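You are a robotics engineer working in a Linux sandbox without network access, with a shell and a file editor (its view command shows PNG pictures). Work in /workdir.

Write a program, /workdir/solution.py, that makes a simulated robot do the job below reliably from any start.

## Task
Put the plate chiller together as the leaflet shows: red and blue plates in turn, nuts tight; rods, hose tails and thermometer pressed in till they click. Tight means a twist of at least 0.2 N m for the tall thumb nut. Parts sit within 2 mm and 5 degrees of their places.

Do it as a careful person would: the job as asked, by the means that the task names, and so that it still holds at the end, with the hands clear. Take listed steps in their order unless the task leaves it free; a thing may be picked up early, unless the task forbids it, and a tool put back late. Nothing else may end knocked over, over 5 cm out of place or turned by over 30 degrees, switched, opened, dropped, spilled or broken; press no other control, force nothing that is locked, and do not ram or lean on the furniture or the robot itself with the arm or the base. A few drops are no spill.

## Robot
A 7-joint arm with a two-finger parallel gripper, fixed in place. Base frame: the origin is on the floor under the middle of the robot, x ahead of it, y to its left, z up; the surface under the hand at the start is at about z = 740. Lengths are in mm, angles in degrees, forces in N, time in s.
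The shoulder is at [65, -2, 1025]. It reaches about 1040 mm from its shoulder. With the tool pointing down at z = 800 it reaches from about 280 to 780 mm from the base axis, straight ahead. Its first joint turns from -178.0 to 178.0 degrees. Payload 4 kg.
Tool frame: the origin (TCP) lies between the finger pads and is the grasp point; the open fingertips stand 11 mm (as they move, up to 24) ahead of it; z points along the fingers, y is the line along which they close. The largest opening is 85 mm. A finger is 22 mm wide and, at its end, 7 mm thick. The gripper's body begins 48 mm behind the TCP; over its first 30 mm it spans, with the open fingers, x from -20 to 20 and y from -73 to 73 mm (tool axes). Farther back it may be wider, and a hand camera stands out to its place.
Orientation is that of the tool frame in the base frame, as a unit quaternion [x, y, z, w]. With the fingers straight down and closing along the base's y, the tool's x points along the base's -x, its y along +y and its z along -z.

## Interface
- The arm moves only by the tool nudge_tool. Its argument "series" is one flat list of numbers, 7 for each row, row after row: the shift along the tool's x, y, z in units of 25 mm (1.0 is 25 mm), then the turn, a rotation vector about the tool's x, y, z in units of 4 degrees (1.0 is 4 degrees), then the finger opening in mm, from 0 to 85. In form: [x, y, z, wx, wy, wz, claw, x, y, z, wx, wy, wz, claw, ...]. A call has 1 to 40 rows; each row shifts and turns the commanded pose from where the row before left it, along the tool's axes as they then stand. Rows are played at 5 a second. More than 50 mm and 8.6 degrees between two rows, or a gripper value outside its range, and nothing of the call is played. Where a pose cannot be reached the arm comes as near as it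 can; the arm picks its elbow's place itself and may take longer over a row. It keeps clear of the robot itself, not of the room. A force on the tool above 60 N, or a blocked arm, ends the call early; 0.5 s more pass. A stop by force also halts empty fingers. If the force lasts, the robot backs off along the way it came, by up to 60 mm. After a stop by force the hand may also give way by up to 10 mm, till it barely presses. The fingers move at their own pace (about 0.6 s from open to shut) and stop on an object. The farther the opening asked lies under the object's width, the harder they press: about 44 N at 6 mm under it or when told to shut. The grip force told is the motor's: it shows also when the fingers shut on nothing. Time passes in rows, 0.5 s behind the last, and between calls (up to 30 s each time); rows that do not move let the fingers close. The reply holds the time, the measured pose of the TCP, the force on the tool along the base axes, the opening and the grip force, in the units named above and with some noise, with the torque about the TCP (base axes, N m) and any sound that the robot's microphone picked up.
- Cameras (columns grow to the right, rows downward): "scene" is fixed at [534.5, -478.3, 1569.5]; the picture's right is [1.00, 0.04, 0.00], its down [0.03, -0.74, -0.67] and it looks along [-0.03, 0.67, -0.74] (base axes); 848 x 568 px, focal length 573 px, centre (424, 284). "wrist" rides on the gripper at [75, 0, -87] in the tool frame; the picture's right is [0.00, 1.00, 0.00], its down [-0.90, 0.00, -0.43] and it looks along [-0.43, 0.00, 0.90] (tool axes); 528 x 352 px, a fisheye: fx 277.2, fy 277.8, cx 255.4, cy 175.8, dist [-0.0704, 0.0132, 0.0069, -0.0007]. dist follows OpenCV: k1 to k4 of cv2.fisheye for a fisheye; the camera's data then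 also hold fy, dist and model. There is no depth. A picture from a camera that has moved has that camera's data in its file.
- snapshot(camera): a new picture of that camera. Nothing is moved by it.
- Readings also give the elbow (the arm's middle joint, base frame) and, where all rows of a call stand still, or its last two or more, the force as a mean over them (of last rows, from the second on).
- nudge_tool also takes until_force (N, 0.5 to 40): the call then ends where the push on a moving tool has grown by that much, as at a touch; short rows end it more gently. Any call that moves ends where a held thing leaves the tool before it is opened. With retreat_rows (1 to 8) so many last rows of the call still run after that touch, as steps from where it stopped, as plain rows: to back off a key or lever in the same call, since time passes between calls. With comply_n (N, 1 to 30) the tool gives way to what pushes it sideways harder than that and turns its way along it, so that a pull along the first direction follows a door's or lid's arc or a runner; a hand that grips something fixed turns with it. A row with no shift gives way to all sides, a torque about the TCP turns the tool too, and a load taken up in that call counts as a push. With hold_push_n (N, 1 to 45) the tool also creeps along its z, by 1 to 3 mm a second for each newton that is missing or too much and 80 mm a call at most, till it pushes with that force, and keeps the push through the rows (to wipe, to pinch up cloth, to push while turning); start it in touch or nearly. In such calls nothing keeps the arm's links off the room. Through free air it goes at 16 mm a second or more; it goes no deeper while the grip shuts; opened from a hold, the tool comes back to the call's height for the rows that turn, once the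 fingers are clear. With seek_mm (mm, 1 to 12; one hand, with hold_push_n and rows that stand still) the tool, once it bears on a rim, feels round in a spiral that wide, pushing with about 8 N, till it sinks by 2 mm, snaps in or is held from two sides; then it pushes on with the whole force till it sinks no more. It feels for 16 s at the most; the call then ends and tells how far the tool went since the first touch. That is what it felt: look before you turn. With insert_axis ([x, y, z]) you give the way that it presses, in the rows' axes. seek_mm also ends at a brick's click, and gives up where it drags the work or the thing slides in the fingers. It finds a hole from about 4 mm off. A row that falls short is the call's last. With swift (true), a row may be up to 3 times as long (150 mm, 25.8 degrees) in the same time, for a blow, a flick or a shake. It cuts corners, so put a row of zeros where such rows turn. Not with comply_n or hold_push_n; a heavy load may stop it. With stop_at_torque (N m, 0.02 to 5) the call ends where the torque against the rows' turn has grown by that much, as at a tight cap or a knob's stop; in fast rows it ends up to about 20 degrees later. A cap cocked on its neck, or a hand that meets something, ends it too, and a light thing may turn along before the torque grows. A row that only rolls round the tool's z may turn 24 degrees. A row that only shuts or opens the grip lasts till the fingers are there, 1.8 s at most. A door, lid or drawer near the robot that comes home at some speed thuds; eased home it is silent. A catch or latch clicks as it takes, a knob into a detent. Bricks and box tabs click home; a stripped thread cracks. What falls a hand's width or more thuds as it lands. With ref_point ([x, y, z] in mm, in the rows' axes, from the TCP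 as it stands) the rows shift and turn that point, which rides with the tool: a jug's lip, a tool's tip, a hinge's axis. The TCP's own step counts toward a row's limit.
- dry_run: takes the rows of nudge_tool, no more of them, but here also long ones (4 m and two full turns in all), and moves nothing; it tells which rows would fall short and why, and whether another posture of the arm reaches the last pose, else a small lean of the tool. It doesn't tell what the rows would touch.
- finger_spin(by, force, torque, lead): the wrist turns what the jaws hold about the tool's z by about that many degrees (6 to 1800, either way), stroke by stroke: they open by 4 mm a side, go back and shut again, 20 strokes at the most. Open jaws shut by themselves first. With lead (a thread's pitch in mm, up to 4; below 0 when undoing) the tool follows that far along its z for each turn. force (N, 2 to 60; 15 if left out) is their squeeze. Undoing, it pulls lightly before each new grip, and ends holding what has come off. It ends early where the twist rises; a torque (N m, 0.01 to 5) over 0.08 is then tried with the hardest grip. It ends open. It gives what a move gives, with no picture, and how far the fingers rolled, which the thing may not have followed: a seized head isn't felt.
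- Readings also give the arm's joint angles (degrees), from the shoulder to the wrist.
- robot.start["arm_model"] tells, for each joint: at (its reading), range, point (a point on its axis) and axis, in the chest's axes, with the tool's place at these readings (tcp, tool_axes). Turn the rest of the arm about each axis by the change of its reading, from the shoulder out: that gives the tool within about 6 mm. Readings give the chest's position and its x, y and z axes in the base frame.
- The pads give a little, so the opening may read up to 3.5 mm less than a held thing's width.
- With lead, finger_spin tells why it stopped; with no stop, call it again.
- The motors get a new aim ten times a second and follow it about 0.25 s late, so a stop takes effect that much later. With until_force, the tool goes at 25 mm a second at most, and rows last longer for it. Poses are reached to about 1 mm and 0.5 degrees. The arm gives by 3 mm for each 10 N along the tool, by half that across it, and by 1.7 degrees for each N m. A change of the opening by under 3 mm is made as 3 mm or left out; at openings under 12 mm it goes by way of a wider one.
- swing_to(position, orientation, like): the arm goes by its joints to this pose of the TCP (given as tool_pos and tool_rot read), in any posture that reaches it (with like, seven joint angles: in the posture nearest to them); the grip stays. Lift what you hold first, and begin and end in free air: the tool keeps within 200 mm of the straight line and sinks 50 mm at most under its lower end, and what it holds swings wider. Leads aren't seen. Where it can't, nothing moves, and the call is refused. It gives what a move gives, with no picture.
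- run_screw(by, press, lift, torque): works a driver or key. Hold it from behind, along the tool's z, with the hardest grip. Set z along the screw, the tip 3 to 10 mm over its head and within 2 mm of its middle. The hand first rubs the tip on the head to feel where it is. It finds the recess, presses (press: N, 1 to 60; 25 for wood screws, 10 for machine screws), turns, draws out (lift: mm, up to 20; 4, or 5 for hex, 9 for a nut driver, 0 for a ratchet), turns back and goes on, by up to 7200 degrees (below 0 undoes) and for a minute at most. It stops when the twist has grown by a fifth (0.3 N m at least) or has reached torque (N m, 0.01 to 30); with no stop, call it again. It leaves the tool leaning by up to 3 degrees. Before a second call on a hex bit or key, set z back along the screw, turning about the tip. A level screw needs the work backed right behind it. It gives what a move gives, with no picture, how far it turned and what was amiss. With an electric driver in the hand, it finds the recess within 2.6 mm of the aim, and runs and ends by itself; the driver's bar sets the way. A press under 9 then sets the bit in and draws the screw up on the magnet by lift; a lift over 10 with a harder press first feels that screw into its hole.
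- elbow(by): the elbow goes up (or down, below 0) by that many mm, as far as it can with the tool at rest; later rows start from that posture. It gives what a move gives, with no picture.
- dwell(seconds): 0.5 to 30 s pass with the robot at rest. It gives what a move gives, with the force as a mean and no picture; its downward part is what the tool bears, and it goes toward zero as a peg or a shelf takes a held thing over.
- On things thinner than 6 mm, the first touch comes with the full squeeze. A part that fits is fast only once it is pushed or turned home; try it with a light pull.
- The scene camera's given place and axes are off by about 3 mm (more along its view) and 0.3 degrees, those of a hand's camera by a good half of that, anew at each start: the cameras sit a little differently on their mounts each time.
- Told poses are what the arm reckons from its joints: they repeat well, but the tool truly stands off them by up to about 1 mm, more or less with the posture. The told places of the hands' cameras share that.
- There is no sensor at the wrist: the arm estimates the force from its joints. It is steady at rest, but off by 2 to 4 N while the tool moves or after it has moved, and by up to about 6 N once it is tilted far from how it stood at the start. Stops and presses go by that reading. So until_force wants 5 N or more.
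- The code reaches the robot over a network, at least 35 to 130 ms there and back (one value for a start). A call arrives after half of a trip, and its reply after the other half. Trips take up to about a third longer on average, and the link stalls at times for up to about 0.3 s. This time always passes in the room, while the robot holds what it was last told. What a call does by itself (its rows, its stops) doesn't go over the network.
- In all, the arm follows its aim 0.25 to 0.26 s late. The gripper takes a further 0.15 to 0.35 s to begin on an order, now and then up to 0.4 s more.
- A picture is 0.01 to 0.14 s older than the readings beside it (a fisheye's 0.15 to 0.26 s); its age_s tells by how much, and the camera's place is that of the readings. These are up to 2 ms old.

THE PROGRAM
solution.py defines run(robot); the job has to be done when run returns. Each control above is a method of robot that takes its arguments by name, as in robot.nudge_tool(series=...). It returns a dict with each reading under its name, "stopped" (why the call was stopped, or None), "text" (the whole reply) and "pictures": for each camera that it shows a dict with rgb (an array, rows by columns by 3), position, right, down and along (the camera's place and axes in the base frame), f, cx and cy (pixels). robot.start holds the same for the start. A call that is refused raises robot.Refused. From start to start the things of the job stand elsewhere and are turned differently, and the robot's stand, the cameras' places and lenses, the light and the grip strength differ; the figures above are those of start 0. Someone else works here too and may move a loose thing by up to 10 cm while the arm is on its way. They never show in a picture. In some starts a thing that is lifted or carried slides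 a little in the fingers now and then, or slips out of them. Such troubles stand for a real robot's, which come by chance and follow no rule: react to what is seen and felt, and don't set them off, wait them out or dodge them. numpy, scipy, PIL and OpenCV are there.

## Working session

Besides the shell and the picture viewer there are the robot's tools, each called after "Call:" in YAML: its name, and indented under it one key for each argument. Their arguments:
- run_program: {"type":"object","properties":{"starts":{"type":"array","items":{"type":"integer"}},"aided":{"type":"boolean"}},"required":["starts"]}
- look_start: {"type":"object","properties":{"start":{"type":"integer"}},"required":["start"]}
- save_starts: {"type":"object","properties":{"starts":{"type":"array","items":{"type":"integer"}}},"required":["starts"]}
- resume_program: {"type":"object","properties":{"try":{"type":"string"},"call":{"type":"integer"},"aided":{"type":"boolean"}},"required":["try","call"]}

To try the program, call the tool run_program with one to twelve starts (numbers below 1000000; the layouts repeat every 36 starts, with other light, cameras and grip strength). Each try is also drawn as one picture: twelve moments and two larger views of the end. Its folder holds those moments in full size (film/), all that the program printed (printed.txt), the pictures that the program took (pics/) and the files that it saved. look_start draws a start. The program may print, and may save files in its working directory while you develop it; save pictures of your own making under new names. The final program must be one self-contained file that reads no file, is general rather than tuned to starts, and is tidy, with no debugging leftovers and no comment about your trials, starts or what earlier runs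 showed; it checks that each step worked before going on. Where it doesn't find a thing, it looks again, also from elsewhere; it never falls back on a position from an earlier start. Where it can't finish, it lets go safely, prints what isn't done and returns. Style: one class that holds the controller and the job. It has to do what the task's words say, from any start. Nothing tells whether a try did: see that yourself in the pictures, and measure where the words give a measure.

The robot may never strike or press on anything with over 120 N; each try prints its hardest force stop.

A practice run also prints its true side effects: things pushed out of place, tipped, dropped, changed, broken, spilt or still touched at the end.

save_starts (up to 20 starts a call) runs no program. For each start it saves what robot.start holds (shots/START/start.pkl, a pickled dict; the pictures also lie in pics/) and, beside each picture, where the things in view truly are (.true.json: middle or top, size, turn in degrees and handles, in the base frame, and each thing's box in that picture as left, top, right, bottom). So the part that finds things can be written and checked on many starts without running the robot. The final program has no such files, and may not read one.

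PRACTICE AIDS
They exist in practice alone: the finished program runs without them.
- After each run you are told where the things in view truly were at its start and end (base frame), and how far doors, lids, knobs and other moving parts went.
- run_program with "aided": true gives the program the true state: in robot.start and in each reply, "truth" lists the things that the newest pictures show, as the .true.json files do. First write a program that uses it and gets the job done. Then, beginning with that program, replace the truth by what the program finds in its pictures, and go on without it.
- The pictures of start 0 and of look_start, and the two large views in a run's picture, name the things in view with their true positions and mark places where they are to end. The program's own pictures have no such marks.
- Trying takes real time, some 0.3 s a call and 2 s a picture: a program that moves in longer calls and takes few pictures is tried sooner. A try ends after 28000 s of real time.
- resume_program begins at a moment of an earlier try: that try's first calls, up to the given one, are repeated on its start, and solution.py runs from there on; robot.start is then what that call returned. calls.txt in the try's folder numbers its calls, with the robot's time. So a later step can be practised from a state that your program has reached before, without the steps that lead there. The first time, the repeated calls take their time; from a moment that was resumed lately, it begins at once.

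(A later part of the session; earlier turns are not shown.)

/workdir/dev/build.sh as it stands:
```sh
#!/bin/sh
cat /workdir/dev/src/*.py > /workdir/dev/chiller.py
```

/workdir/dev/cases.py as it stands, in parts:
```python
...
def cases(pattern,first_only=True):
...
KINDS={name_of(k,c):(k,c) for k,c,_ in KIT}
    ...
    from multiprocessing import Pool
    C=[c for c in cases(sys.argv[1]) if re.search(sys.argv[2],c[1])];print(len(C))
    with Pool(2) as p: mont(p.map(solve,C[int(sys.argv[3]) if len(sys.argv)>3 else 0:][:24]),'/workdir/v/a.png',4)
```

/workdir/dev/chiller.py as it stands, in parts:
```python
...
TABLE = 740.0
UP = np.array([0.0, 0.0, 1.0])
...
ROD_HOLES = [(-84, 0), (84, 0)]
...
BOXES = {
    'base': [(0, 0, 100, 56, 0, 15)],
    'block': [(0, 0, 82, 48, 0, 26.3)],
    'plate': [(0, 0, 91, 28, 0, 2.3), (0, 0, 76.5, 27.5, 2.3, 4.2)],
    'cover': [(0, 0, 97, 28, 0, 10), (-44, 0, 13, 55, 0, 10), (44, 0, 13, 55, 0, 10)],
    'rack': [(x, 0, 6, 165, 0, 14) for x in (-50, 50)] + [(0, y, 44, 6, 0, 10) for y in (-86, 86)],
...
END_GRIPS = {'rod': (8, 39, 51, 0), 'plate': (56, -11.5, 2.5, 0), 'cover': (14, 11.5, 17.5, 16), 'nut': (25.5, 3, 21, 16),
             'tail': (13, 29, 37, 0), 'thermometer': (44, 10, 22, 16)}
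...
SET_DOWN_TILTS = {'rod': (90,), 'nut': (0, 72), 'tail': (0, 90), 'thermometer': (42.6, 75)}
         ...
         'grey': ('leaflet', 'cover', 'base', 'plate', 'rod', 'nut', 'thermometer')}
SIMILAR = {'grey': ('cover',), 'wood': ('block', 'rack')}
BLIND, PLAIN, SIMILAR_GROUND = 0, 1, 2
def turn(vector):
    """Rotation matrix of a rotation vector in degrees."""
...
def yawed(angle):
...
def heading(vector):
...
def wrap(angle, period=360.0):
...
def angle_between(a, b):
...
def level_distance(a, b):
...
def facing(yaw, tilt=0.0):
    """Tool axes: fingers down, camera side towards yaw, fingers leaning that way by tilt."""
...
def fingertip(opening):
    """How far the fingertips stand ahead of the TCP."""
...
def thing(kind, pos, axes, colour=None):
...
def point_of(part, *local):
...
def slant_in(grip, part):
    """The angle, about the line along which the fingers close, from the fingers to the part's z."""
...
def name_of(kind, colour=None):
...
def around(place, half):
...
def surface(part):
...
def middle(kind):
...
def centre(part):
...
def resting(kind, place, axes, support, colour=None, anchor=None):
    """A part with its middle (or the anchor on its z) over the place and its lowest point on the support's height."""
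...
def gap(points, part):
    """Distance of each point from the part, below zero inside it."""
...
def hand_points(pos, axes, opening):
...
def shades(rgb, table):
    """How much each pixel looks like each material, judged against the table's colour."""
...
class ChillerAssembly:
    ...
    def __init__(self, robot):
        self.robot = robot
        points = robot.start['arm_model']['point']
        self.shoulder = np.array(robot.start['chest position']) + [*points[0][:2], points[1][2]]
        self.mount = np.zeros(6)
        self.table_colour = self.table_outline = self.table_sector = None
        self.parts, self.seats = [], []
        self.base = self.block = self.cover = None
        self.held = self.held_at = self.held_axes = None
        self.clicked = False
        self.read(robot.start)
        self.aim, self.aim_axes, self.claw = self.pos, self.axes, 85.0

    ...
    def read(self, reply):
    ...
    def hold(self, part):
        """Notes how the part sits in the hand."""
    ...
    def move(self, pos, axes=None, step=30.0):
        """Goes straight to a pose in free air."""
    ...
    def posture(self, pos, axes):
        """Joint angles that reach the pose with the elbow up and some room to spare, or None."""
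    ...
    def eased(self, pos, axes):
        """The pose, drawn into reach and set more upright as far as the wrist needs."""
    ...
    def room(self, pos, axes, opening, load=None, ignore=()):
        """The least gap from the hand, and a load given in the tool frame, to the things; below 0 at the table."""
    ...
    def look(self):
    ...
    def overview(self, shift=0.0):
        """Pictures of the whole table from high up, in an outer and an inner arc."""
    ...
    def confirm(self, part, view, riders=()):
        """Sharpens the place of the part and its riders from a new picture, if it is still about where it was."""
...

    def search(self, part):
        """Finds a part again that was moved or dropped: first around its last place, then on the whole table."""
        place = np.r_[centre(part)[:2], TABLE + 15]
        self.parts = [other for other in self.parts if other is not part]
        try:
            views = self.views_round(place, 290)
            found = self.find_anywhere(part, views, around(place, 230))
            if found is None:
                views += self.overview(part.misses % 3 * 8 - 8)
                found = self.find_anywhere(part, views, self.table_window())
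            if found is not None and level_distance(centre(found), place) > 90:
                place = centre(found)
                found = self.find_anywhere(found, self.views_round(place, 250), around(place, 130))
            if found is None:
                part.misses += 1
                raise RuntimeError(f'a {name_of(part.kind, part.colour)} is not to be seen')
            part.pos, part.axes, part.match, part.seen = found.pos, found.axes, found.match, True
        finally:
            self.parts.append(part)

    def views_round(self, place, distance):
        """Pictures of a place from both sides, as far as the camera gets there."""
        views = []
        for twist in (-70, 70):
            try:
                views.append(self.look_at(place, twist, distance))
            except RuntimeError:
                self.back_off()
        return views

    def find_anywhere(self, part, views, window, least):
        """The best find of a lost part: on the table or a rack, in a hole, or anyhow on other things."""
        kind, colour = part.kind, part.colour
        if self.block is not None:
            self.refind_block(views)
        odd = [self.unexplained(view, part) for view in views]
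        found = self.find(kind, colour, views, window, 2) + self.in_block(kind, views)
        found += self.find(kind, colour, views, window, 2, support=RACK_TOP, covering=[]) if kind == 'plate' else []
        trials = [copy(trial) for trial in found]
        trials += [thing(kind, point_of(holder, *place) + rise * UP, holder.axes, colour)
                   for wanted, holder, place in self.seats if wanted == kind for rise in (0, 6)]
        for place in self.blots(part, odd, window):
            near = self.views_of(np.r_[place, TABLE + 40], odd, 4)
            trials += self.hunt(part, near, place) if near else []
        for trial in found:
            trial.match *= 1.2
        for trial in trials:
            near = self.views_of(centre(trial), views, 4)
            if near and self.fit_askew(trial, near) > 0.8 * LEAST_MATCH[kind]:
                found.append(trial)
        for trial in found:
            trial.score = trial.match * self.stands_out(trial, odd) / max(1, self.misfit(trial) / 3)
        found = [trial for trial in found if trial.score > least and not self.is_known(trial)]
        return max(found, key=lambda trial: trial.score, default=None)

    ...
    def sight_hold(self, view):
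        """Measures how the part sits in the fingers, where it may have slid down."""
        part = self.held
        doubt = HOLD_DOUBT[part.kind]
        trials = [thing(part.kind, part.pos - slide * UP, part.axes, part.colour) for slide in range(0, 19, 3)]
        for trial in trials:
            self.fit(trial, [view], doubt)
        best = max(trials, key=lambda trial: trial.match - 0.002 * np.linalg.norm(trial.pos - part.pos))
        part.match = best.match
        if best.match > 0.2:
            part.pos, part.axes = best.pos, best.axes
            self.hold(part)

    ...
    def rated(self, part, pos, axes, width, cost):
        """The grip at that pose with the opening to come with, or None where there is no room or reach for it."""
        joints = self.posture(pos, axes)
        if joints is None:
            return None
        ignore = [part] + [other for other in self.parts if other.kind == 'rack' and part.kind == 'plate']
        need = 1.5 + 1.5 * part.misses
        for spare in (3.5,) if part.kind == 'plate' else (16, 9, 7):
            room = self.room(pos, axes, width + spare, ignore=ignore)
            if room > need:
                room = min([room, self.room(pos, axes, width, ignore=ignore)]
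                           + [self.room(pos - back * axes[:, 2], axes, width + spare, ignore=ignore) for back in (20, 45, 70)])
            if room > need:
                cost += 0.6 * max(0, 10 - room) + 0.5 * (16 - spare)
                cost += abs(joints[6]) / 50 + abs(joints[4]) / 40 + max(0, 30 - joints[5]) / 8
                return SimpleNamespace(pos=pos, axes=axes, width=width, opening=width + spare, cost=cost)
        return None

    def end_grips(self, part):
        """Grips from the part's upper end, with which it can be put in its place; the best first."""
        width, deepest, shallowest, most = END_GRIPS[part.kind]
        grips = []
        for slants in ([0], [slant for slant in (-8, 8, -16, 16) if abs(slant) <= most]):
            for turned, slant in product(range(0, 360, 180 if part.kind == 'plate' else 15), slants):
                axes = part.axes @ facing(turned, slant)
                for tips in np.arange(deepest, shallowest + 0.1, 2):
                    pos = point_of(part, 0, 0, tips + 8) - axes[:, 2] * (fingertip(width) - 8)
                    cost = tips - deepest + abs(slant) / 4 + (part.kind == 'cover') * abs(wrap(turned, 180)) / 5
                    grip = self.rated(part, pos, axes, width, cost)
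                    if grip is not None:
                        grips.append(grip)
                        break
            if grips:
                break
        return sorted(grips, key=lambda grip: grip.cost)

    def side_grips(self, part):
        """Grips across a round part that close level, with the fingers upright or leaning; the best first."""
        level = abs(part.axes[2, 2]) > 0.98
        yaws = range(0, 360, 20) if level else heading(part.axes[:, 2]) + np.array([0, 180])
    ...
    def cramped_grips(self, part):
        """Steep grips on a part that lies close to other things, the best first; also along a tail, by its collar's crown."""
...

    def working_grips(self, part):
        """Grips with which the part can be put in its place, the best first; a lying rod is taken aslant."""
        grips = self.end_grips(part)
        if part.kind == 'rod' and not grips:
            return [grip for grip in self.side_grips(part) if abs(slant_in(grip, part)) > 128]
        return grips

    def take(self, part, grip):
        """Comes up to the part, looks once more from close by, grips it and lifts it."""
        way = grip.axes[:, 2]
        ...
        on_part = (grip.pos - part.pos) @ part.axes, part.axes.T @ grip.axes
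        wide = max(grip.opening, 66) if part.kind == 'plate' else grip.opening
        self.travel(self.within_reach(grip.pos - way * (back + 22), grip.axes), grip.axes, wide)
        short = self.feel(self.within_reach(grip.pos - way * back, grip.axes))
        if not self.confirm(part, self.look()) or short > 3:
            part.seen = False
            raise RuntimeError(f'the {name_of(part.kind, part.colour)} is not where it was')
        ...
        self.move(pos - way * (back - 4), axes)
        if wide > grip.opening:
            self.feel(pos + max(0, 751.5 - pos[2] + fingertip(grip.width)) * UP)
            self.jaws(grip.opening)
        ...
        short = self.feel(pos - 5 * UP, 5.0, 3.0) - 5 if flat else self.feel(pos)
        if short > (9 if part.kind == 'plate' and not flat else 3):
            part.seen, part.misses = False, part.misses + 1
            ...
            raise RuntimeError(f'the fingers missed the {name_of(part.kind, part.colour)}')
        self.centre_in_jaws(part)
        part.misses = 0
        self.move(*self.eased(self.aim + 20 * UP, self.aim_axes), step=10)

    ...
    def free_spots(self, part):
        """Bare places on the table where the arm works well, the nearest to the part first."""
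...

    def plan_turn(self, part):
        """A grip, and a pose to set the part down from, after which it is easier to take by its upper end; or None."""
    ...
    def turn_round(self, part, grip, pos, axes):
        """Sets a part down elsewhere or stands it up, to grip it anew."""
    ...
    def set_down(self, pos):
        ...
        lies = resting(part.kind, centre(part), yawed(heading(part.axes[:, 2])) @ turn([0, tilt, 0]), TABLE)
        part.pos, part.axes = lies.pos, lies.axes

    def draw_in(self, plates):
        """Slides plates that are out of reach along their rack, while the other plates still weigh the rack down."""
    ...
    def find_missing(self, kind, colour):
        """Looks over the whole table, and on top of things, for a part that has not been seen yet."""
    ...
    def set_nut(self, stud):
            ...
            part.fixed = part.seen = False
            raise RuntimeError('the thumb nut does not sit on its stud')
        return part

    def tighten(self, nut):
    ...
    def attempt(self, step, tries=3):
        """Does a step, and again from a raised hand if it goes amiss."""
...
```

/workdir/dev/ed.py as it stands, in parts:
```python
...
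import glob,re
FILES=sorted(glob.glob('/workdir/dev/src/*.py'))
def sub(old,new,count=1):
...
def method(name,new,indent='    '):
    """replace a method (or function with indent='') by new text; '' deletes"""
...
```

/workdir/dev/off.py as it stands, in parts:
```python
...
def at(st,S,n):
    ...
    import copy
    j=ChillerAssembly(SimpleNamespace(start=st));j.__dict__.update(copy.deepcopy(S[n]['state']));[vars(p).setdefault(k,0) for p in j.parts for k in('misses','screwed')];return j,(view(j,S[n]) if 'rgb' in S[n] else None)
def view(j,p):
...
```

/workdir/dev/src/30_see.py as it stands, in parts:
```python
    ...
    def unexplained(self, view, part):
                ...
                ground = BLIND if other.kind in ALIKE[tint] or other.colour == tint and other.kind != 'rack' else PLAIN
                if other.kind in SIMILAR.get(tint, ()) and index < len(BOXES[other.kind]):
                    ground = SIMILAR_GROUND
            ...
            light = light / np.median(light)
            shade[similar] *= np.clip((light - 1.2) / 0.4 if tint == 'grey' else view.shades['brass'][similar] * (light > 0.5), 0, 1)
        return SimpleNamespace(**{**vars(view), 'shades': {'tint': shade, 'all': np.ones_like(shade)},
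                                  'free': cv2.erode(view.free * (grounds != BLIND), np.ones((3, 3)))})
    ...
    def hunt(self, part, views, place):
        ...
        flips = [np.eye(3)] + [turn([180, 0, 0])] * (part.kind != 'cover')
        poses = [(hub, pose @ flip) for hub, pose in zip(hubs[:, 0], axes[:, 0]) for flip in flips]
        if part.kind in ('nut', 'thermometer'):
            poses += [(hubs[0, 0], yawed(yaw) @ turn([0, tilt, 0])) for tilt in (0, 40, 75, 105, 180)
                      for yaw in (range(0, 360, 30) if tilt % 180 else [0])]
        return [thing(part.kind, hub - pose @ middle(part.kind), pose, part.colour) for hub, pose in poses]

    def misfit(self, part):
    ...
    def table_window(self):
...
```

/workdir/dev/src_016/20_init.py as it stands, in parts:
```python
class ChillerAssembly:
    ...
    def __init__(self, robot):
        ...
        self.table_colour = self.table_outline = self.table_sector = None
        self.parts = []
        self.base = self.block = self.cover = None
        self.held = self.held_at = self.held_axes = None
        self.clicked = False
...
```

View /workdir/v/a.png

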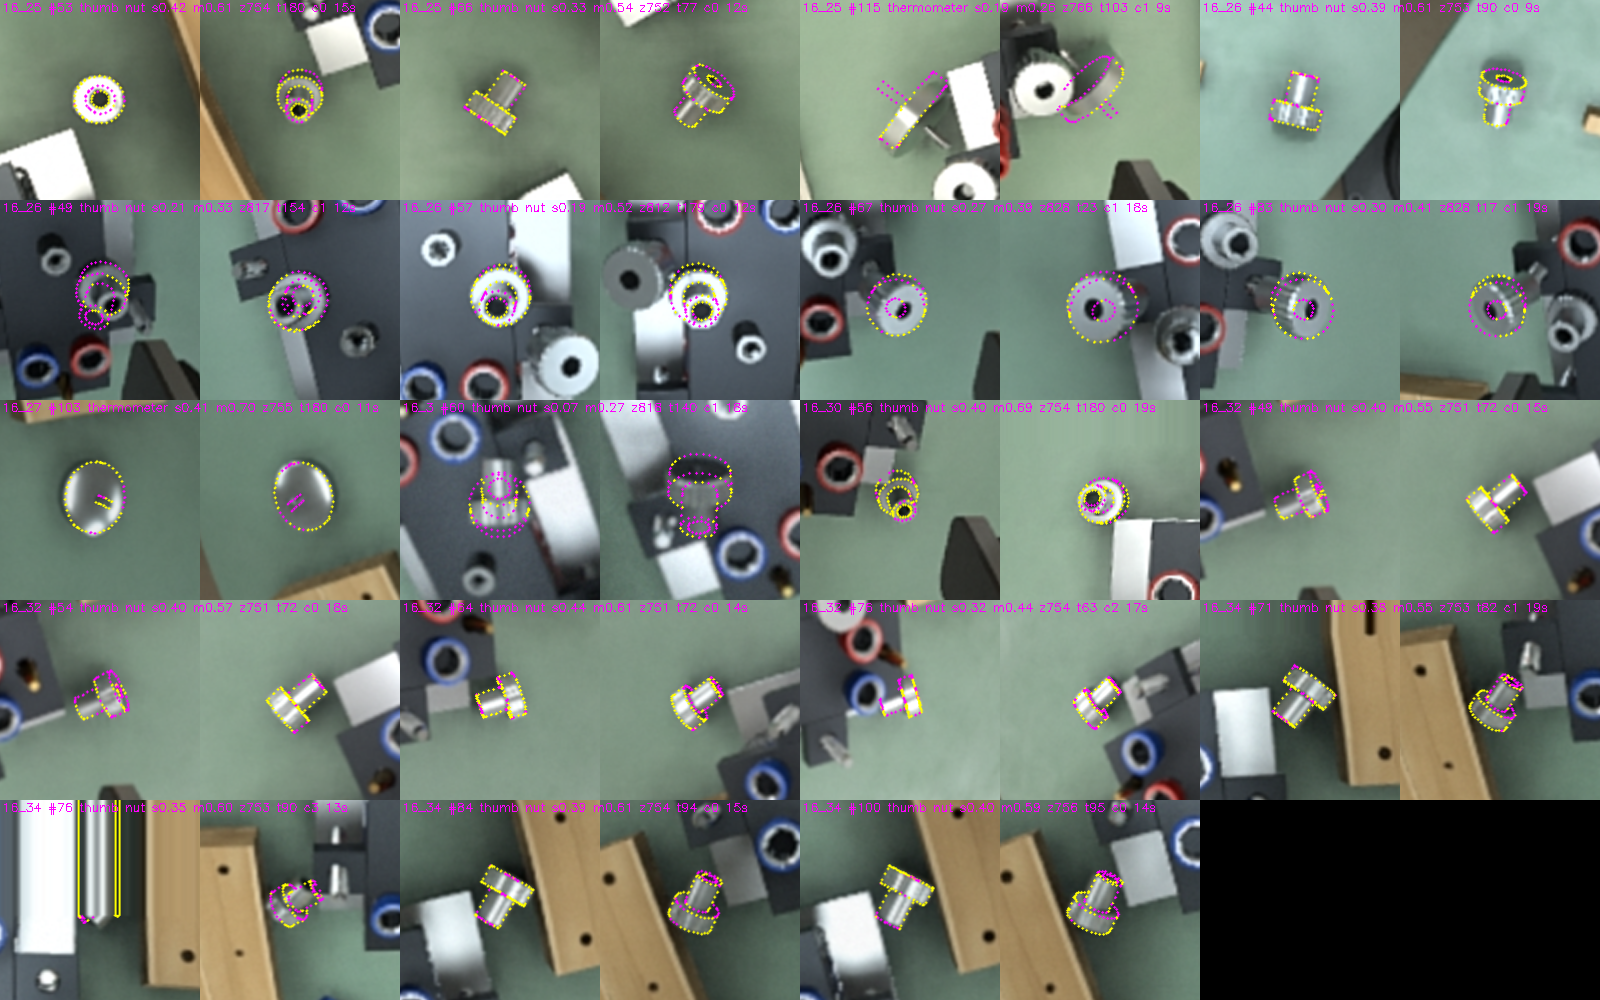

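```bash
cd /workdir/dev; cat > /tmp/e.py <<'EOF'
import sys; sys.path.insert(0,'/workdir/dev')
from ed import *
sub('''        poses = [(hub, pose @ flip) for hub, pose in zip(hubs[:, 0], axes[:, 0]) for flip in flips]
        if part.kind in ('nut', 'thermometer'):
            poses += [(hubs[0, 0], yawed(yaw) @ turn([0, tilt, 0])) for tilt in (0, 40, 75, 105, 180)
                      for yaw in (range(0, 360, 30) if tilt % 180 else [0])]
        return [thing(part.kind, hub - pose @ middle(part.kind), pose, part.colour) for hub, pose in poses]
''','''        trials = [thing(part.kind, hub - pose @ flip @ middle(part.kind), pose @ flip, part.colour)
                  for hub, pose in zip(hubs[:, 0], axes[:, 0]) for flip in flips]
        if part.kind in ('nut', 'thermometer'):
            trials += [self.settled(resting(part.kind, hubs[0, 0], yawed(yaw) @ turn([0, tilt, 0]), TABLE))
                       for tilt in (0, 42, 80, 180) for yaw in (range(0, 360, 30) if tilt % 180 else [0])]
        return trials

    def settled(self, part):
        """The part, raised from the table to where it would come to rest on the things there."""
        points = surface(part) + np.arange(0, 110, 1.5)[:, None, None] * UP
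        blocked = np.any([(gap(points, other) < -1).mean(1) > 0.04 for other in self.parts if other.kind != 'leaflet'], 0)
        part.pos = part.pos + 1.5 * np.flatnonzero(np.r_[True, blocked])[-1] * UP
        return part
''')
EOF
python3 /tmp/e.py; sh build.sh
python3 - <<'EOF'
t=open('/workdir/dev/cases.py').read()
t=t.replace("if re.search(sys.argv[2],c[1])","if re.search(sys.argv[2],f'{c[1]} {c[0]} #{c[3][0]}')")
open('/workdir/dev/cases.py','w').write(t)
EOF
time OMP_NUM_THREADS=1 python3 cases.py '016_*' 'therm|nut.*start(26|3) '; cp ../v/a.png ../v/b.png;  time OMP_NUM_THREADS=1 python3 cases.py '016_*' 'plate'
```

```text
8
24
real	1m1.483s
user	1m48.908s
sys	0m0.692s

real	1m26.670s
user	2m27.823s
sys	0m11.140s
```

View /workdir/v/b.png

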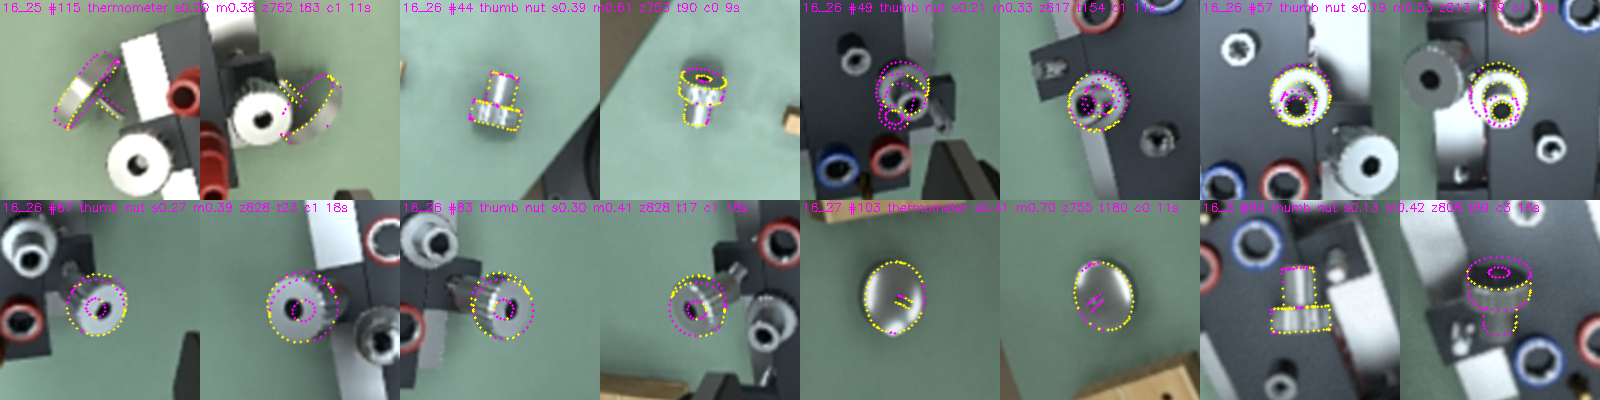

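View /workdir/v/a.png

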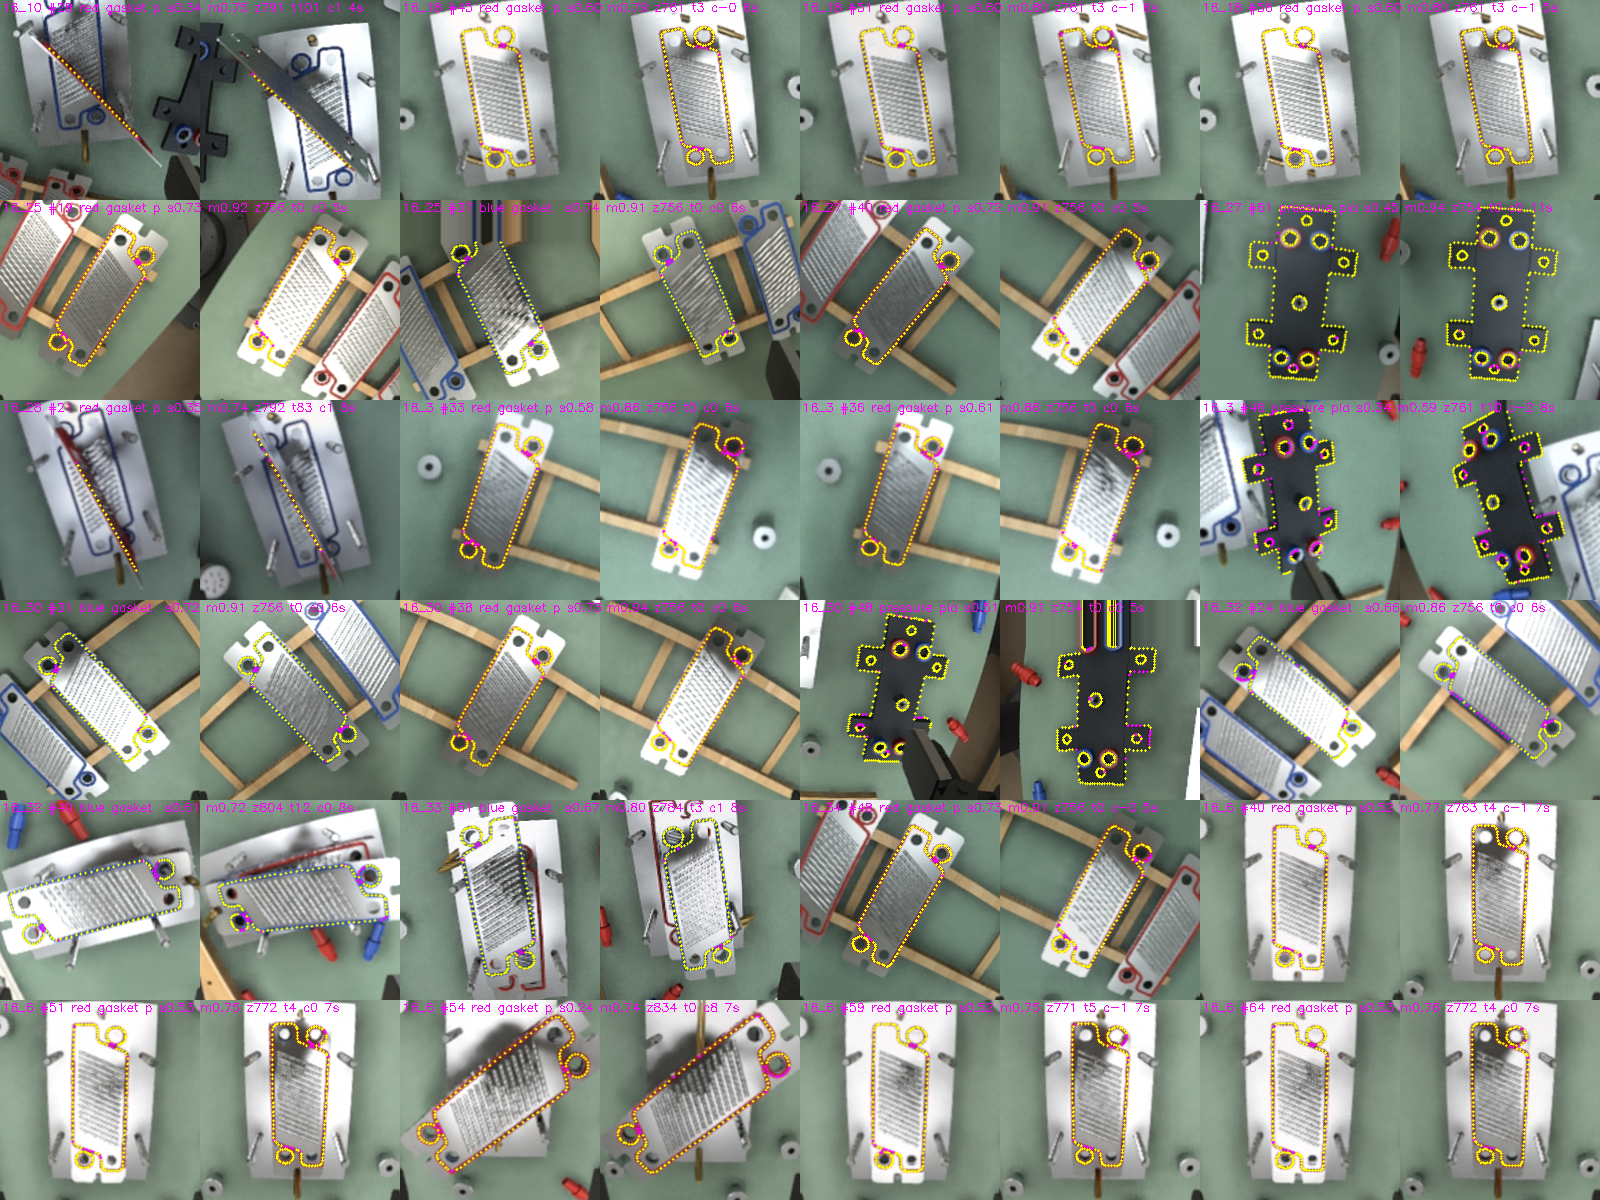

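```bash
cd /workdir/dev; time OMP_NUM_THREADS=1 python3 cases.py '016_*' 'tail'; cp ../v/a.png ../v/b.png; ls /workdir/runs/01[45]*/log.txt | wc -l;  grep -h "slipped\|search " /workdir/runs/01[45]*/log.txt | cut -c1-150 | head -40
```

```text
8
16
 395.0    search blue gasket plate [872.8  70.6 754. ] y127.6 t0.0 m0.08
  80.1    search guide rod [485.3 108.7 754. ] y-45.7 t0.0 m0.14
 211.1    search blue gasket plate [712.9 -87.8 754. ] y150.7 t0.0 m0.32
 461.4    search blue gasket plate [839.4 136.6 754. ] y150.8 t0.0 m0.05
 579.4    search thumb nut [396.  128.3 740. ] y0.0 t0.0 m0.16
 866.0    search thumb nut [438.7 164.  740. ] y0.0 t0.0 m0.19
1473.5    search thumb nut [639.   70.3 740. ] y0.0 t0.0 m0.16
 287.8    search blue hose tail [418.7 328.6 749. ] y-11.5 t90.0 m0.10
 448.4    search thermometer [413.5 151.  742.5] y-126.8 t43.6 m0.32
 207.7    search red hose tail [ 259.6 -251.   749. ] y-120.8 t90.0 m0.30
 178.7    search red hose tail [453.3 207.6 749. ] y135.0 t90.0 m0.27
 208.0    search red hose tail [456.7 208.9 749. ] y136.1 t90.0 m0.19
 153.7    search guide rod [641.5  22.4 754. ] y-44.7 t0.0 m0.07
 325.3       !! send the red hose tail slipped out of the fingers [353.9 295.9 856.9] [ 41.7  28.8  -4.4 107.7   2.8  43.7   0.6]
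 327.6    search red hose tail [353.9 296.1 804. ] y123.6 t0.2 m0.40
 425.8    search red hose tail [455.3 390.8 749. ] y-142.9 t90.0 m0.18
 670.9      !! send the blue hose tail slipped out of the fingers [679.9 186.9 790.2] [-23.6  65.4 -35.6  84.8 -37.3  29.9  85.9]
 673.8    search blue hose tail [680.6 204.9 762.4] y56.0 t21.7 m0.34
 792.4    search thermometer [584.6  -7.8 742.5] y137.2 t43.6 m0.53
 813.7    search thermometer [ 587.5 -150.8  742.5] y-11.0 t43.6 m0.19
 832.5    search thermometer [800.8  42.5 756.5] y69.8 t43.6 m0.13
 874.5     !! search a thermometer is not to be seen [ 192.2  329.6 1042. ] [ 39.1  -4.6 -26.1 114.   -3.7  52.3   4.7]
 879.0    search thermometer [800.8  42.5 756.5] y69.8 t43.6 m0.13
 926.4     !! search a thermometer is not to be seen [ 193.4  330.4 1042.9] [ 33.   -4.7 -31.5 113.8  -4.3  52.3   5.2]
 930.4    search thermometer [800.8  42.5 756.5] y69.8 t43.6 m0.13
 977.6     !! search a thermometer is not to be seen [ 194.5  330.1 1042.5] [ 39.7  -4.4 -25.3 113.8  -3.5  52.4   4.4]
 982.4    search thermometer [800.8  42.5 756.5] y69.8 t43.6 m0.13
1040.1    search thermometer [557.3  24.1 756.5] y-63.0 t43.6 m0.17
 237.2    search blue hose tail [434.4 330.7 749. ] y-162.5 t90.0 m0.12
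 325.4    search blue hose tail [386.4 120.1 749. ] y-75.7 t90.0 m0.54
 339.5    search blue hose tail [385.8 119.9 749. ] y-75.1 t90.0 m0.55
 356.1    search blue hose tail [386.  119.8 749. ] y-75.1 t90.0 m0.53
 371.3    search blue hose tail [386.  119.9 749. ] y-75.0 t90.0 m0.56
 389.3    search blue hose tail [385.9 119.8 749. ] y-75.2 t90.0 m0.53
 407.4    search blue hose tail [385.9 120.  749. ] y-75.2 t90.0 m0.56
 424.8    search blue hose tail [386.2 119.8 749. ] y-75.4 t90.0 m0.54
 157.3    search blue hose tail [405.6 133.8 749. ] y-60.2 t90.0 m0.53
 185.6    search blue hose tail [405.4 133.7 749. ] y-60.2 t90.0 m0.55
 510.0      !! send the blue hose tail slipped out of the fingers [ 704.5 -118.2  816.8] [-45.3  78.2 -41.7  47.  -13.   73.5 107. ]
 513.0    search blue hose tail [ 709.9 -101.1  789.8] y72.4 t0.3 m0.36
real	0m10.666s
user	0m18.177s
sys	0m0.444s
```

View /workdir/v/b.png

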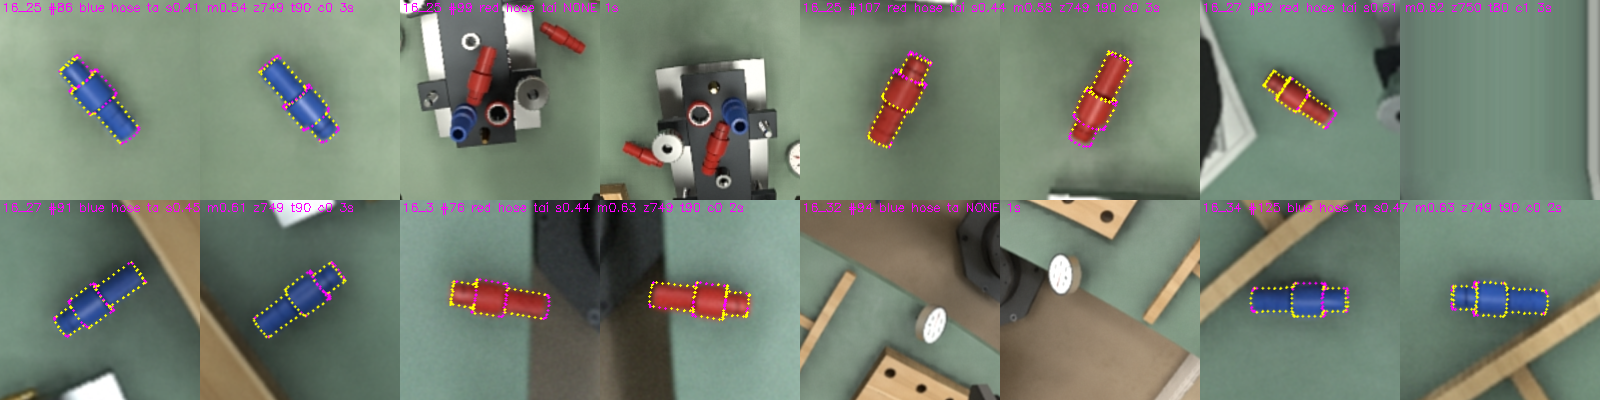

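```bash
cd /workdir/dev; cat > /tmp/e.py <<'EOF'
import sys; sys.path.insert(0,'/workdir/dev')
from ed import *
sub("SIMILAR = {'grey': ('cover',), 'wood': ('block', 'rack')}","SIMILAR = {'red': ('cover',), 'blue': ('cover',), 'grey': ('cover',), 'wood': ('block', 'rack')}")
sub("other.kind in SIMILAR.get(tint, ())","other.kind in SIMILAR[tint]")
sub('''            shade[similar] *= np.clip((light - 1.2) / 0.4 if tint == 'grey' else view.shades['brass'][similar] * (light > 0.5), 0, 1)
''','''            finer = {'grey': (light - 1.2) / 0.4, 'wood': view.shades['brass'][similar] * (light > 0.5)}
            shade[similar] *= np.clip(finer.get(tint, 1), 0, 1)
''')
method('search','''
    def search(self, part):
        """Finds a part again that was moved or dropped: round its last place, else on the whole table; then from close by."""
        place = np.r_[centre(part)[:2], TABLE + 15]
        self.parts = [other for other in self.parts if other is not part]
        try:
            views = self.views_round(place, (-70, 70), 290)
            found = self.find_anywhere(part, views, around(place, 230), 0.12)
            if found is None:
                views += self.overview(part.misses % 3 * 8 - 8)
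                found = self.find_anywhere(part, views, self.table_window(), 0.05)
            if found is not None and (found.score < 0.35 or part.misses or level_distance(centre(found), place) > 60):
                place = centre(found)
                views = self.views_round(place, (-100, 0, 100), 250 if part.kind in BOXES else 205)
                found = self.find_anywhere(part, views, around(place, 130 if part.kind in BOXES else 70), 0.1)
            if found is None:
                part.misses += 1
                part.pos = part.pos + 120 * yawed(137 * part.misses)[:, 0] * (part.misses > 1)
                raise RuntimeError(f'a {name_of(part.kind, part.colour)} is not to be seen')
            part.pos, part.axes, part.match, part.seen = found.pos, found.axes, found.match, True
        finally:
            self.parts.append(part)
''')
sub('''    def views_round(self, place, distance):
        """Pictures of a place from both sides, as far as the camera gets there."""
        views = []
        for twist in (-70, 70):''','''    def views_round(self, place, twists, distance):
        """Pictures of a place from several sides, as far as the camera gets there."""
        views = []
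        for twist in twists:''')
sub('''        trials += [thing(kind, point_of(holder, *place) + rise * UP, holder.axes, colour)
                   for wanted, holder, place in self.seats if wanted == kind for rise in (0, 6)]
''','''        if self.seat is not None and self.seat.kind == kind:
            trials += [thing(kind, self.seat.pos + rise * UP, self.seat.axes, colour) for rise in (0, 6)]
''')
sub("        self.parts, self.seats = [], []\n        self.base = self.block = self.cover = None\n","        self.parts = []\n        self.base = self.block = self.cover = self.seat = None\n")
EOF
python3 /tmp/e.py; sh build.sh; grep -n "misses" src/*.py | cut -c1-170
```

```text
src/10_head.py:143:                           match=0.0, score=0.0, misses=0, screwed=0.0)
src/30_see.py:99:        def misses(change):
src/30_see.py:111:            miss = misses(change)
src/30_see.py:112:            slopes = np.stack([(misses(change + 0.01 * np.eye(12)[i]) - miss) / 0.01 for i in loose], 1)
src/30_see.py:122:        part.match = float(np.sum(clear * np.exp(-(misses(change) / 0.9) ** 2)) / (len(clear) + 6))
src/30_see.py:233:        size, cell, random = np.abs(body).max(), 3.0, np.random.default_rng(part.misses)
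src/40_look.py:135:                views += self.overview(part.misses % 3 * 8 - 8)
src/40_look.py:137:            if found is not None and (found.score < 0.35 or part.misses or level_distance(centre(found), place) > 60):
src/40_look.py:142:                part.misses += 1
src/40_look.py:143:                part.pos = part.pos + 120 * yawed(137 * part.misses)[:, 0] * (part.misses > 1)
src/50_grip.py:10:        need = 1.5 + 1.5 * part.misses
src/50_grip.py:104:            part.seen, part.misses = False, part.misses + 1
src/50_grip.py:108:            part.seen, part.misses = False, part.misses + 1
src/50_grip.py:112:        part.misses = 0
src/50_grip.py:251:                    part.seen, part.misses = False, 0
```

```bash
cd /workdir/dev; cat > /tmp/e.py <<'EOF'
import sys; sys.path.insert(0,'/workdir/dev')
from ed import *
sub("match=0.0, score=0.0, misses=0, screwed=0.0)","match=0.0, score=0.0, misses=0, searches=0, screwed=0.0)")
sub("np.random.default_rng(part.misses)","np.random.default_rng(part.searches)")
method('search','''
    def search(self, part):
        """Finds a part that was moved or dropped: round its last place, else on the whole table; then from close by."""
        place = np.r_[centre(part)[:2], TABLE + 15]
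        self.parts = [other for other in self.parts if other is not part]
        try:
            views = self.views_round(place, (-70, 70), 290)
            found = self.find_anywhere(part, views, around(place, 230), min(0.12 + 0.06 * part.searches, 0.3))
            if found is None:
                views += self.overview(part.searches % 3 * 8 - 8)
                found = self.find_anywhere(part, views, self.table_window(), 0.05)
            if found is not None and (found.score < 0.35 or part.searches or level_distance(centre(found), place) > 60):
                place = centre(found)
                views = self.views_round(place, (-100, 0, 100), 250 if part.kind in BOXES else 205)
                found = self.find_anywhere(part, views, around(place, 130 if part.kind in BOXES else 70), 0.1)
            if found is None:
                part.pos = part.pos + 120 * yawed(137 * part.searches)[:, 0]
                raise RuntimeError(f'a {name_of(part.kind, part.colour)} is not to be seen')
            part.pos, part.axes, part.match, part.seen = found.pos, found.axes, found.match, True
        finally:
            part.searches += 1
            self.parts.append(part)
''')
sub("        part.misses = 0\n        self.move(*self.eased(self.aim + 20","        part.misses = part.searches = 0\n        self.move(*self.eased(self.aim + 20")
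sub("for spare in (3.5,) if part.kind == 'plate' else (16, 9, 7):","for spare in (3.5,) if width == END_GRIPS['plate'][0] else (16, 9, 7):")
method('end_grips','''
    def end_grips(self, part):
        """Grips from the part's upper end, with which it can be put in its place; the best first."""
        width, deepest, shallowest, most = END_GRIPS[part.kind]
        slanted = [(slant, 0) for slant in (-8, 8, -16, 16) if abs(slant) <= most]
        shifted = [(0, shift) for shift in (-8, 8, -16, 16) if part.kind == 'plate']
        grips = []
        for ways in ([(0, 0)], slanted + shifted) if part.axes[2, 2] > 0.3 else ():
            for turned, (slant, shift) in product(range(0, 360, 180 if part.kind == 'plate' else 15), ways):
                axes = part.axes @ facing(turned, slant)
                for tips in np.arange(deepest, shallowest + 0.1, 2):
                    pos = point_of(part, shift, 0, tips + 8) - axes[:, 2] * (fingertip(width) - 8)
                    cost = tips - deepest + abs(slant + shift) / 4 + (part.kind == 'cover') * abs(wrap(turned, 180)) / 5
                    grip = self.rated(part, pos, axes, width, cost)
                    if grip is not None:
                        grips.append(grip)
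                        break
            if grips:
                break
        return sorted(grips, key=lambda grip: grip.cost)
''')
sub('''    def working_grips(self, part):''','''    def face_grips(self, plate):
        """Grips on the faces of a plate that stands on edge, the best first."""
        down, grips = -plate.axes[:, 1] * np.sign(plate.axes[2, 1]), []
        for side, shift, depth in product((1, -1), (0, -12, 12), (16, 10)):
            axes = np.stack([side * np.cross(plate.axes[:, 2], down), side * plate.axes[:, 2], down], 1)
            pos = point_of(plate, shift, 0, 2) + down * (depth - 28 - fingertip(4))
            grips.append(self.rated(plate, pos, axes, 4, abs(shift) / 4 + 16 - depth))
        return sorted(filter(None, grips), key=lambda grip: grip.cost)

    def working_grips(self, part):''')
sub('''        wide = max(grip.opening, 66) if part.kind == 'plate' else grip.opening
''','''        by_edges = grip.width == END_GRIPS['plate'][0]
        wide = 66 if by_edges else grip.opening
''')
sub('''        if not self.confirm(part, self.look()) or short > 3:
''','''        edge_on = part.kind == 'plate' and not by_edges
        if short > 3 or not (edge_on or self.confirm(part, self.look())):
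''')
sub("        if wide > grip.opening:\n","        if by_edges:\n")
sub("if short > (9 if part.kind == 'plate' and not flat else 3):","if short > (9 if by_edges and not flat else 3):")
sub("        self.centre_in_jaws(part)\n","        self.centre_in_jaws(part, pos)\n")
method('centre_in_jaws','''
    def centre_in_jaws(self, part, hub):
        """The closing jaws bring that point of the part to their middle, and the part square to their pads."""
        across = self.axes[:, 1]
        axis = part.axes[:, 2 if part.kind != 'plate' or abs(part.axes[:, 2] @ across) > 0.7 else 1]
        if abs(axis @ across) > 0.7:
            square = np.cross(axis, across) * np.sign(axis @ across)
        else:
            square, hub = np.cross(across, axis) * (axis @ across), part.pos + axis * ((hub - part.pos) @ axis)
        rotation = turn(np.degrees(square))
        part.pos = hub + rotation @ (part.pos - hub) - across * ((hub - self.pos) @ across)
        part.axes = rotation @ part.axes
        self.hold(part)
''')
method('plan_turn','''
    def turning_ways(self, part):
        """Grips, each with a tilt of the tool at which to set the part down again; the best first."""
        if part.kind == 'plate':
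            return [(grip, [42 * np.sign(part.axes[:, 2] @ grip.axes[:, 1]), 0, 0]) for grip in self.face_grips(part)]
        grips, ways = self.side_grips(part), []
        for rank, tilt in enumerate(SET_DOWN_TILTS[part.kind]):
            tilting = [(grip.cost + abs(lean) / 10 + 18 * rank, grip, lean)
                       for grip, side in product(grips, (1, -1) if tilt else (1,))
                       for lean in [wrap(side * (180 - tilt) - slant_in(grip, part))] if -50.5 < lean < 55.5]
            ways += sorted(tilting, key=lambda way: way[0])[:6]
        ways += [(grip.cost + 20, grip, np.degrees(np.arcsin(grip.axes[2, 0]))) for grip in self.cramped_grips(part)[:3]]
        return [(grip, [0, lean, 0]) for _, grip, lean in sorted(ways, key=lambda way: way[0])]

    def plan_turn(self, part):
        """A grip, and a pose to set the part down from, after which it is easier to take by its upper end; or None."""
        def easy(trial):
            if part.kind == 'plate' or self.end_grips(trial) or part.axes[2, 2] < -0.5 < trial.axes[2, 2]:
                return True
            return part.kind != 'thermometer' and any(abs(slant_in(grip, trial)) > 128 for grip in self.side_grips(trial))

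        ways, spots = self.turning_ways(part), self.free_spots(part)
        others, self.parts = self.parts, [other for other in self.parts if other is not part]
        try:
            for grip, tilt in ways:
                at, held_axes = (part.pos - grip.pos) @ grip.axes, grip.axes.T @ part.axes
                load = (surface(part) - grip.pos) @ grip.axes
                for spot, turned in product(spots, (0, 30, -30, 60, -60, 90, -90, 135, -135, 180)):
                    axes = facing(heading(grip.axes[:, 0]) + turned) @ turn(tilt)
                    trial = resting(part.kind, spot, axes @ held_axes, TABLE, part.colour)
                    pos = trial.pos - axes @ at
                    fall = max(0, TABLE + 1.3 - hand_points(pos, axes, grip.width)[:, 2].min())
                    if fall > (7 if part.axes[2, 2] < -0.5 else 0.5):
                        break
                    pos = pos + fall * UP
                    joints = self.posture(pos, axes)
                    if joints is not None and joints[3] < 128 and all(
                            self.room(pos + shift, axes, grip.width + 16, load) > (25 if part.kind == 'plate' else 10)
                            for shift in (0, 25 * UP, -40 * axes[:, 2])) and easy(trial):
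                        return grip, pos, axes
        finally:
            self.parts = others
        return None
''')
sub('''        part.pos, part.axes = lies.pos, lies.axes
''','''        part.pos, part.axes, part.seen = lies.pos, lies.axes, part.kind != 'plate'
''')
method('fetch','''
    def loose(self, kind, colour):
        """The parts of that kind that are still to be fitted, looked for again where their place is in doubt."""
        parts = [part for part in self.parts if part.kind == kind and colour in (None, part.colour) and not part.fixed]
        for part in parts:
            if not part.seen:
                self.search(part)
        return parts

    def fetch(self, kind, colour):
        """Ends with such a part in the hand, held so that it can be put in its place; what lies on the chiller first."""
        def order(part):
            out = level_distance(part.pos, self.shoulder)
            return gap(surface(part) * [1, 1, 0] + (TABLE + 5) * UP, self.base).min() > 0, part is not turned, \\
                -out if kind == 'plate' else out

        turned = None
        for _ in range(6):
            loose = sorted(self.loose(kind, colour), key=order)
            if not loose:
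                self.find_missing(kind, colour)
                continue
            if kind == 'plate':
                self.draw_in(loose)
            for group in (loose[:1], loose) if not order(loose[0])[0] else (loose,):
                for part in group:
                    for grip in self.working_grips(part):
                        return self.take(part, grip)
                turned, plan = next(((part, plan) for part in group if kind != 'cover'
                                     for plan in [self.plan_turn(part)] if plan), (None, None))
                if plan:
                    self.turn_round(turned, *plan)
                    break
            else:
                loose[0].seen, loose[0].misses = False, 0
                raise RuntimeError(f'there is no way to grip the {name_of(kind, loose[0].colour)}')
        raise RuntimeError(f'no {name_of(kind, colour)} could be taken')
''')
sub('''        part = self.held
        for _ in range(3):
            ways = []''','''        part = self.held
        self.seat = thing(part.kind, point_of(holder, *place), holder.axes)
        for _ in range(3):
            ways = []''')
method('install','''
    def fell_into_place(self, part):
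        """Whether a part that needs no pressing lies just where it was being brought."""
        if self.seat is None or part.kind not in ('plate', 'cover', 'nut'):
            return False
        x, y, z = (part.pos - self.seat.pos) @ self.seat.axes
        askew = abs(wrap(heading(part.axes[:, 0] @ self.seat.axes), 180)) if part.kind in BOXES else 0
        return np.hypot(x, y) < 1.8 and abs(z) < 2.5 and max(askew, angle_between(part.axes[:, 2], UP)) < 2.5

    def install(self, kind, colour, put_in_place):
        """Fetches a part and puts it in its place, again if it is lost or does not go in; gives the part."""
        def step():
            if self.held is None:
                for part in filter(self.fell_into_place, self.loose(kind, colour)):
                    part.pos, part.axes, part.fixed = self.seat.pos, self.seat.axes, True
                    return part
                self.fetch(kind, colour)
            part = self.held
            put_in_place()
            return part

        self.seat = None
        return self.attempt(step, 10)
''')
sub('''            raise RuntimeError('the thumb nut does not sit on its stud')
        return part
''','''            raise RuntimeError('the thumb nut does not sit on its stud')
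''')
EOF
python3 /tmp/e.py; sh build.sh
sed -i "s/for k in('misses','screwed')/for k in('misses','screwed','searches')/" off.py
cat > plans.py <<'EOF'
"""offline: find lost parts on logged pictures (cached) and plan their grips"""
from cases import *
def found(c):
    run,name,pos,ns=c;st,S=load(run);j,_=at(st,S,ns[0]);V=[view(j,S[n]) for n in ns];k,col=KINDS[name]
    part=thing(k,pos,np.eye(3),col)
    if k=='rod': j.seat=thing(k,point_of(j.base,*ROD_HOLES[sum(p.kind=='rod' and p.fixed for p in j.parts)],3.5),j.base.axes)
    f=j.find_anywhere(part,V,around(pos,230),0.12);j.robot=None
    return f'{run[1:3]}_{run[9:]} #{ns[0]}',j,f
def planned(r):
    tag,j,f=r
    if f is None: return
    j.parts.append(f);t=time.process_time();g=j.working_grips(f);p=None if g or f.kind=='cover' else j.plan_turn(f)
    what='direct lean %.0f'%angle_between(g[0].axes[:,2],-UP) if g else 'turn w%.0f lean %.0f->%.0f'%(p[0].width,angle_between(p[0].axes[:,2],-UP),angle_between(p[2][:,2],-UP)) if p else 'NO PLAN'
    return f'{tag} {name_of(f.kind,f.colour)} z{centre(f)[2]:.0f} t{angle_between(f.axes[:,2],UP):.0f} {what} {time.process_time()-t:.0f}s'
if __name__=='__main__':
    from multiprocessing import Pool
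    with Pool(2) as p:
        if not os.path.exists('found.pk'): pickle.dump(p.map(found,list(cases('016_*'))),open('found.pk','wb'))
        for l in p.map(planned,pickle.load(open('found.pk','rb'))):
            if l and not ('plate' in l and 'direct lean 0' in l): print(l)
EOF
time OMP_NUM_THREADS=1 python3 plans.py
```

```text
Still running in the background as job /tmp/bash_jobs.1000/327f6da8f2fe (pid 7129).
```

```bash
cat /tmp/bash_jobs.1000/327f6da8f2fe/std*; ps aux | grep plans | head; ls -la /workdir/dev/found.pk; free -m
```

```text
agent     7298  0.0  0.0   4320  2632 ?        S    06:00   0:00 grep plans
-rw-r--r-- 1 agent agent 138851100 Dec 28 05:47 /workdir/dev/found.pk
               total        used        free      shared  buff/cache   available
Mem:            3984         889        2949          13         378        3095
Swap:              0           0           0
```

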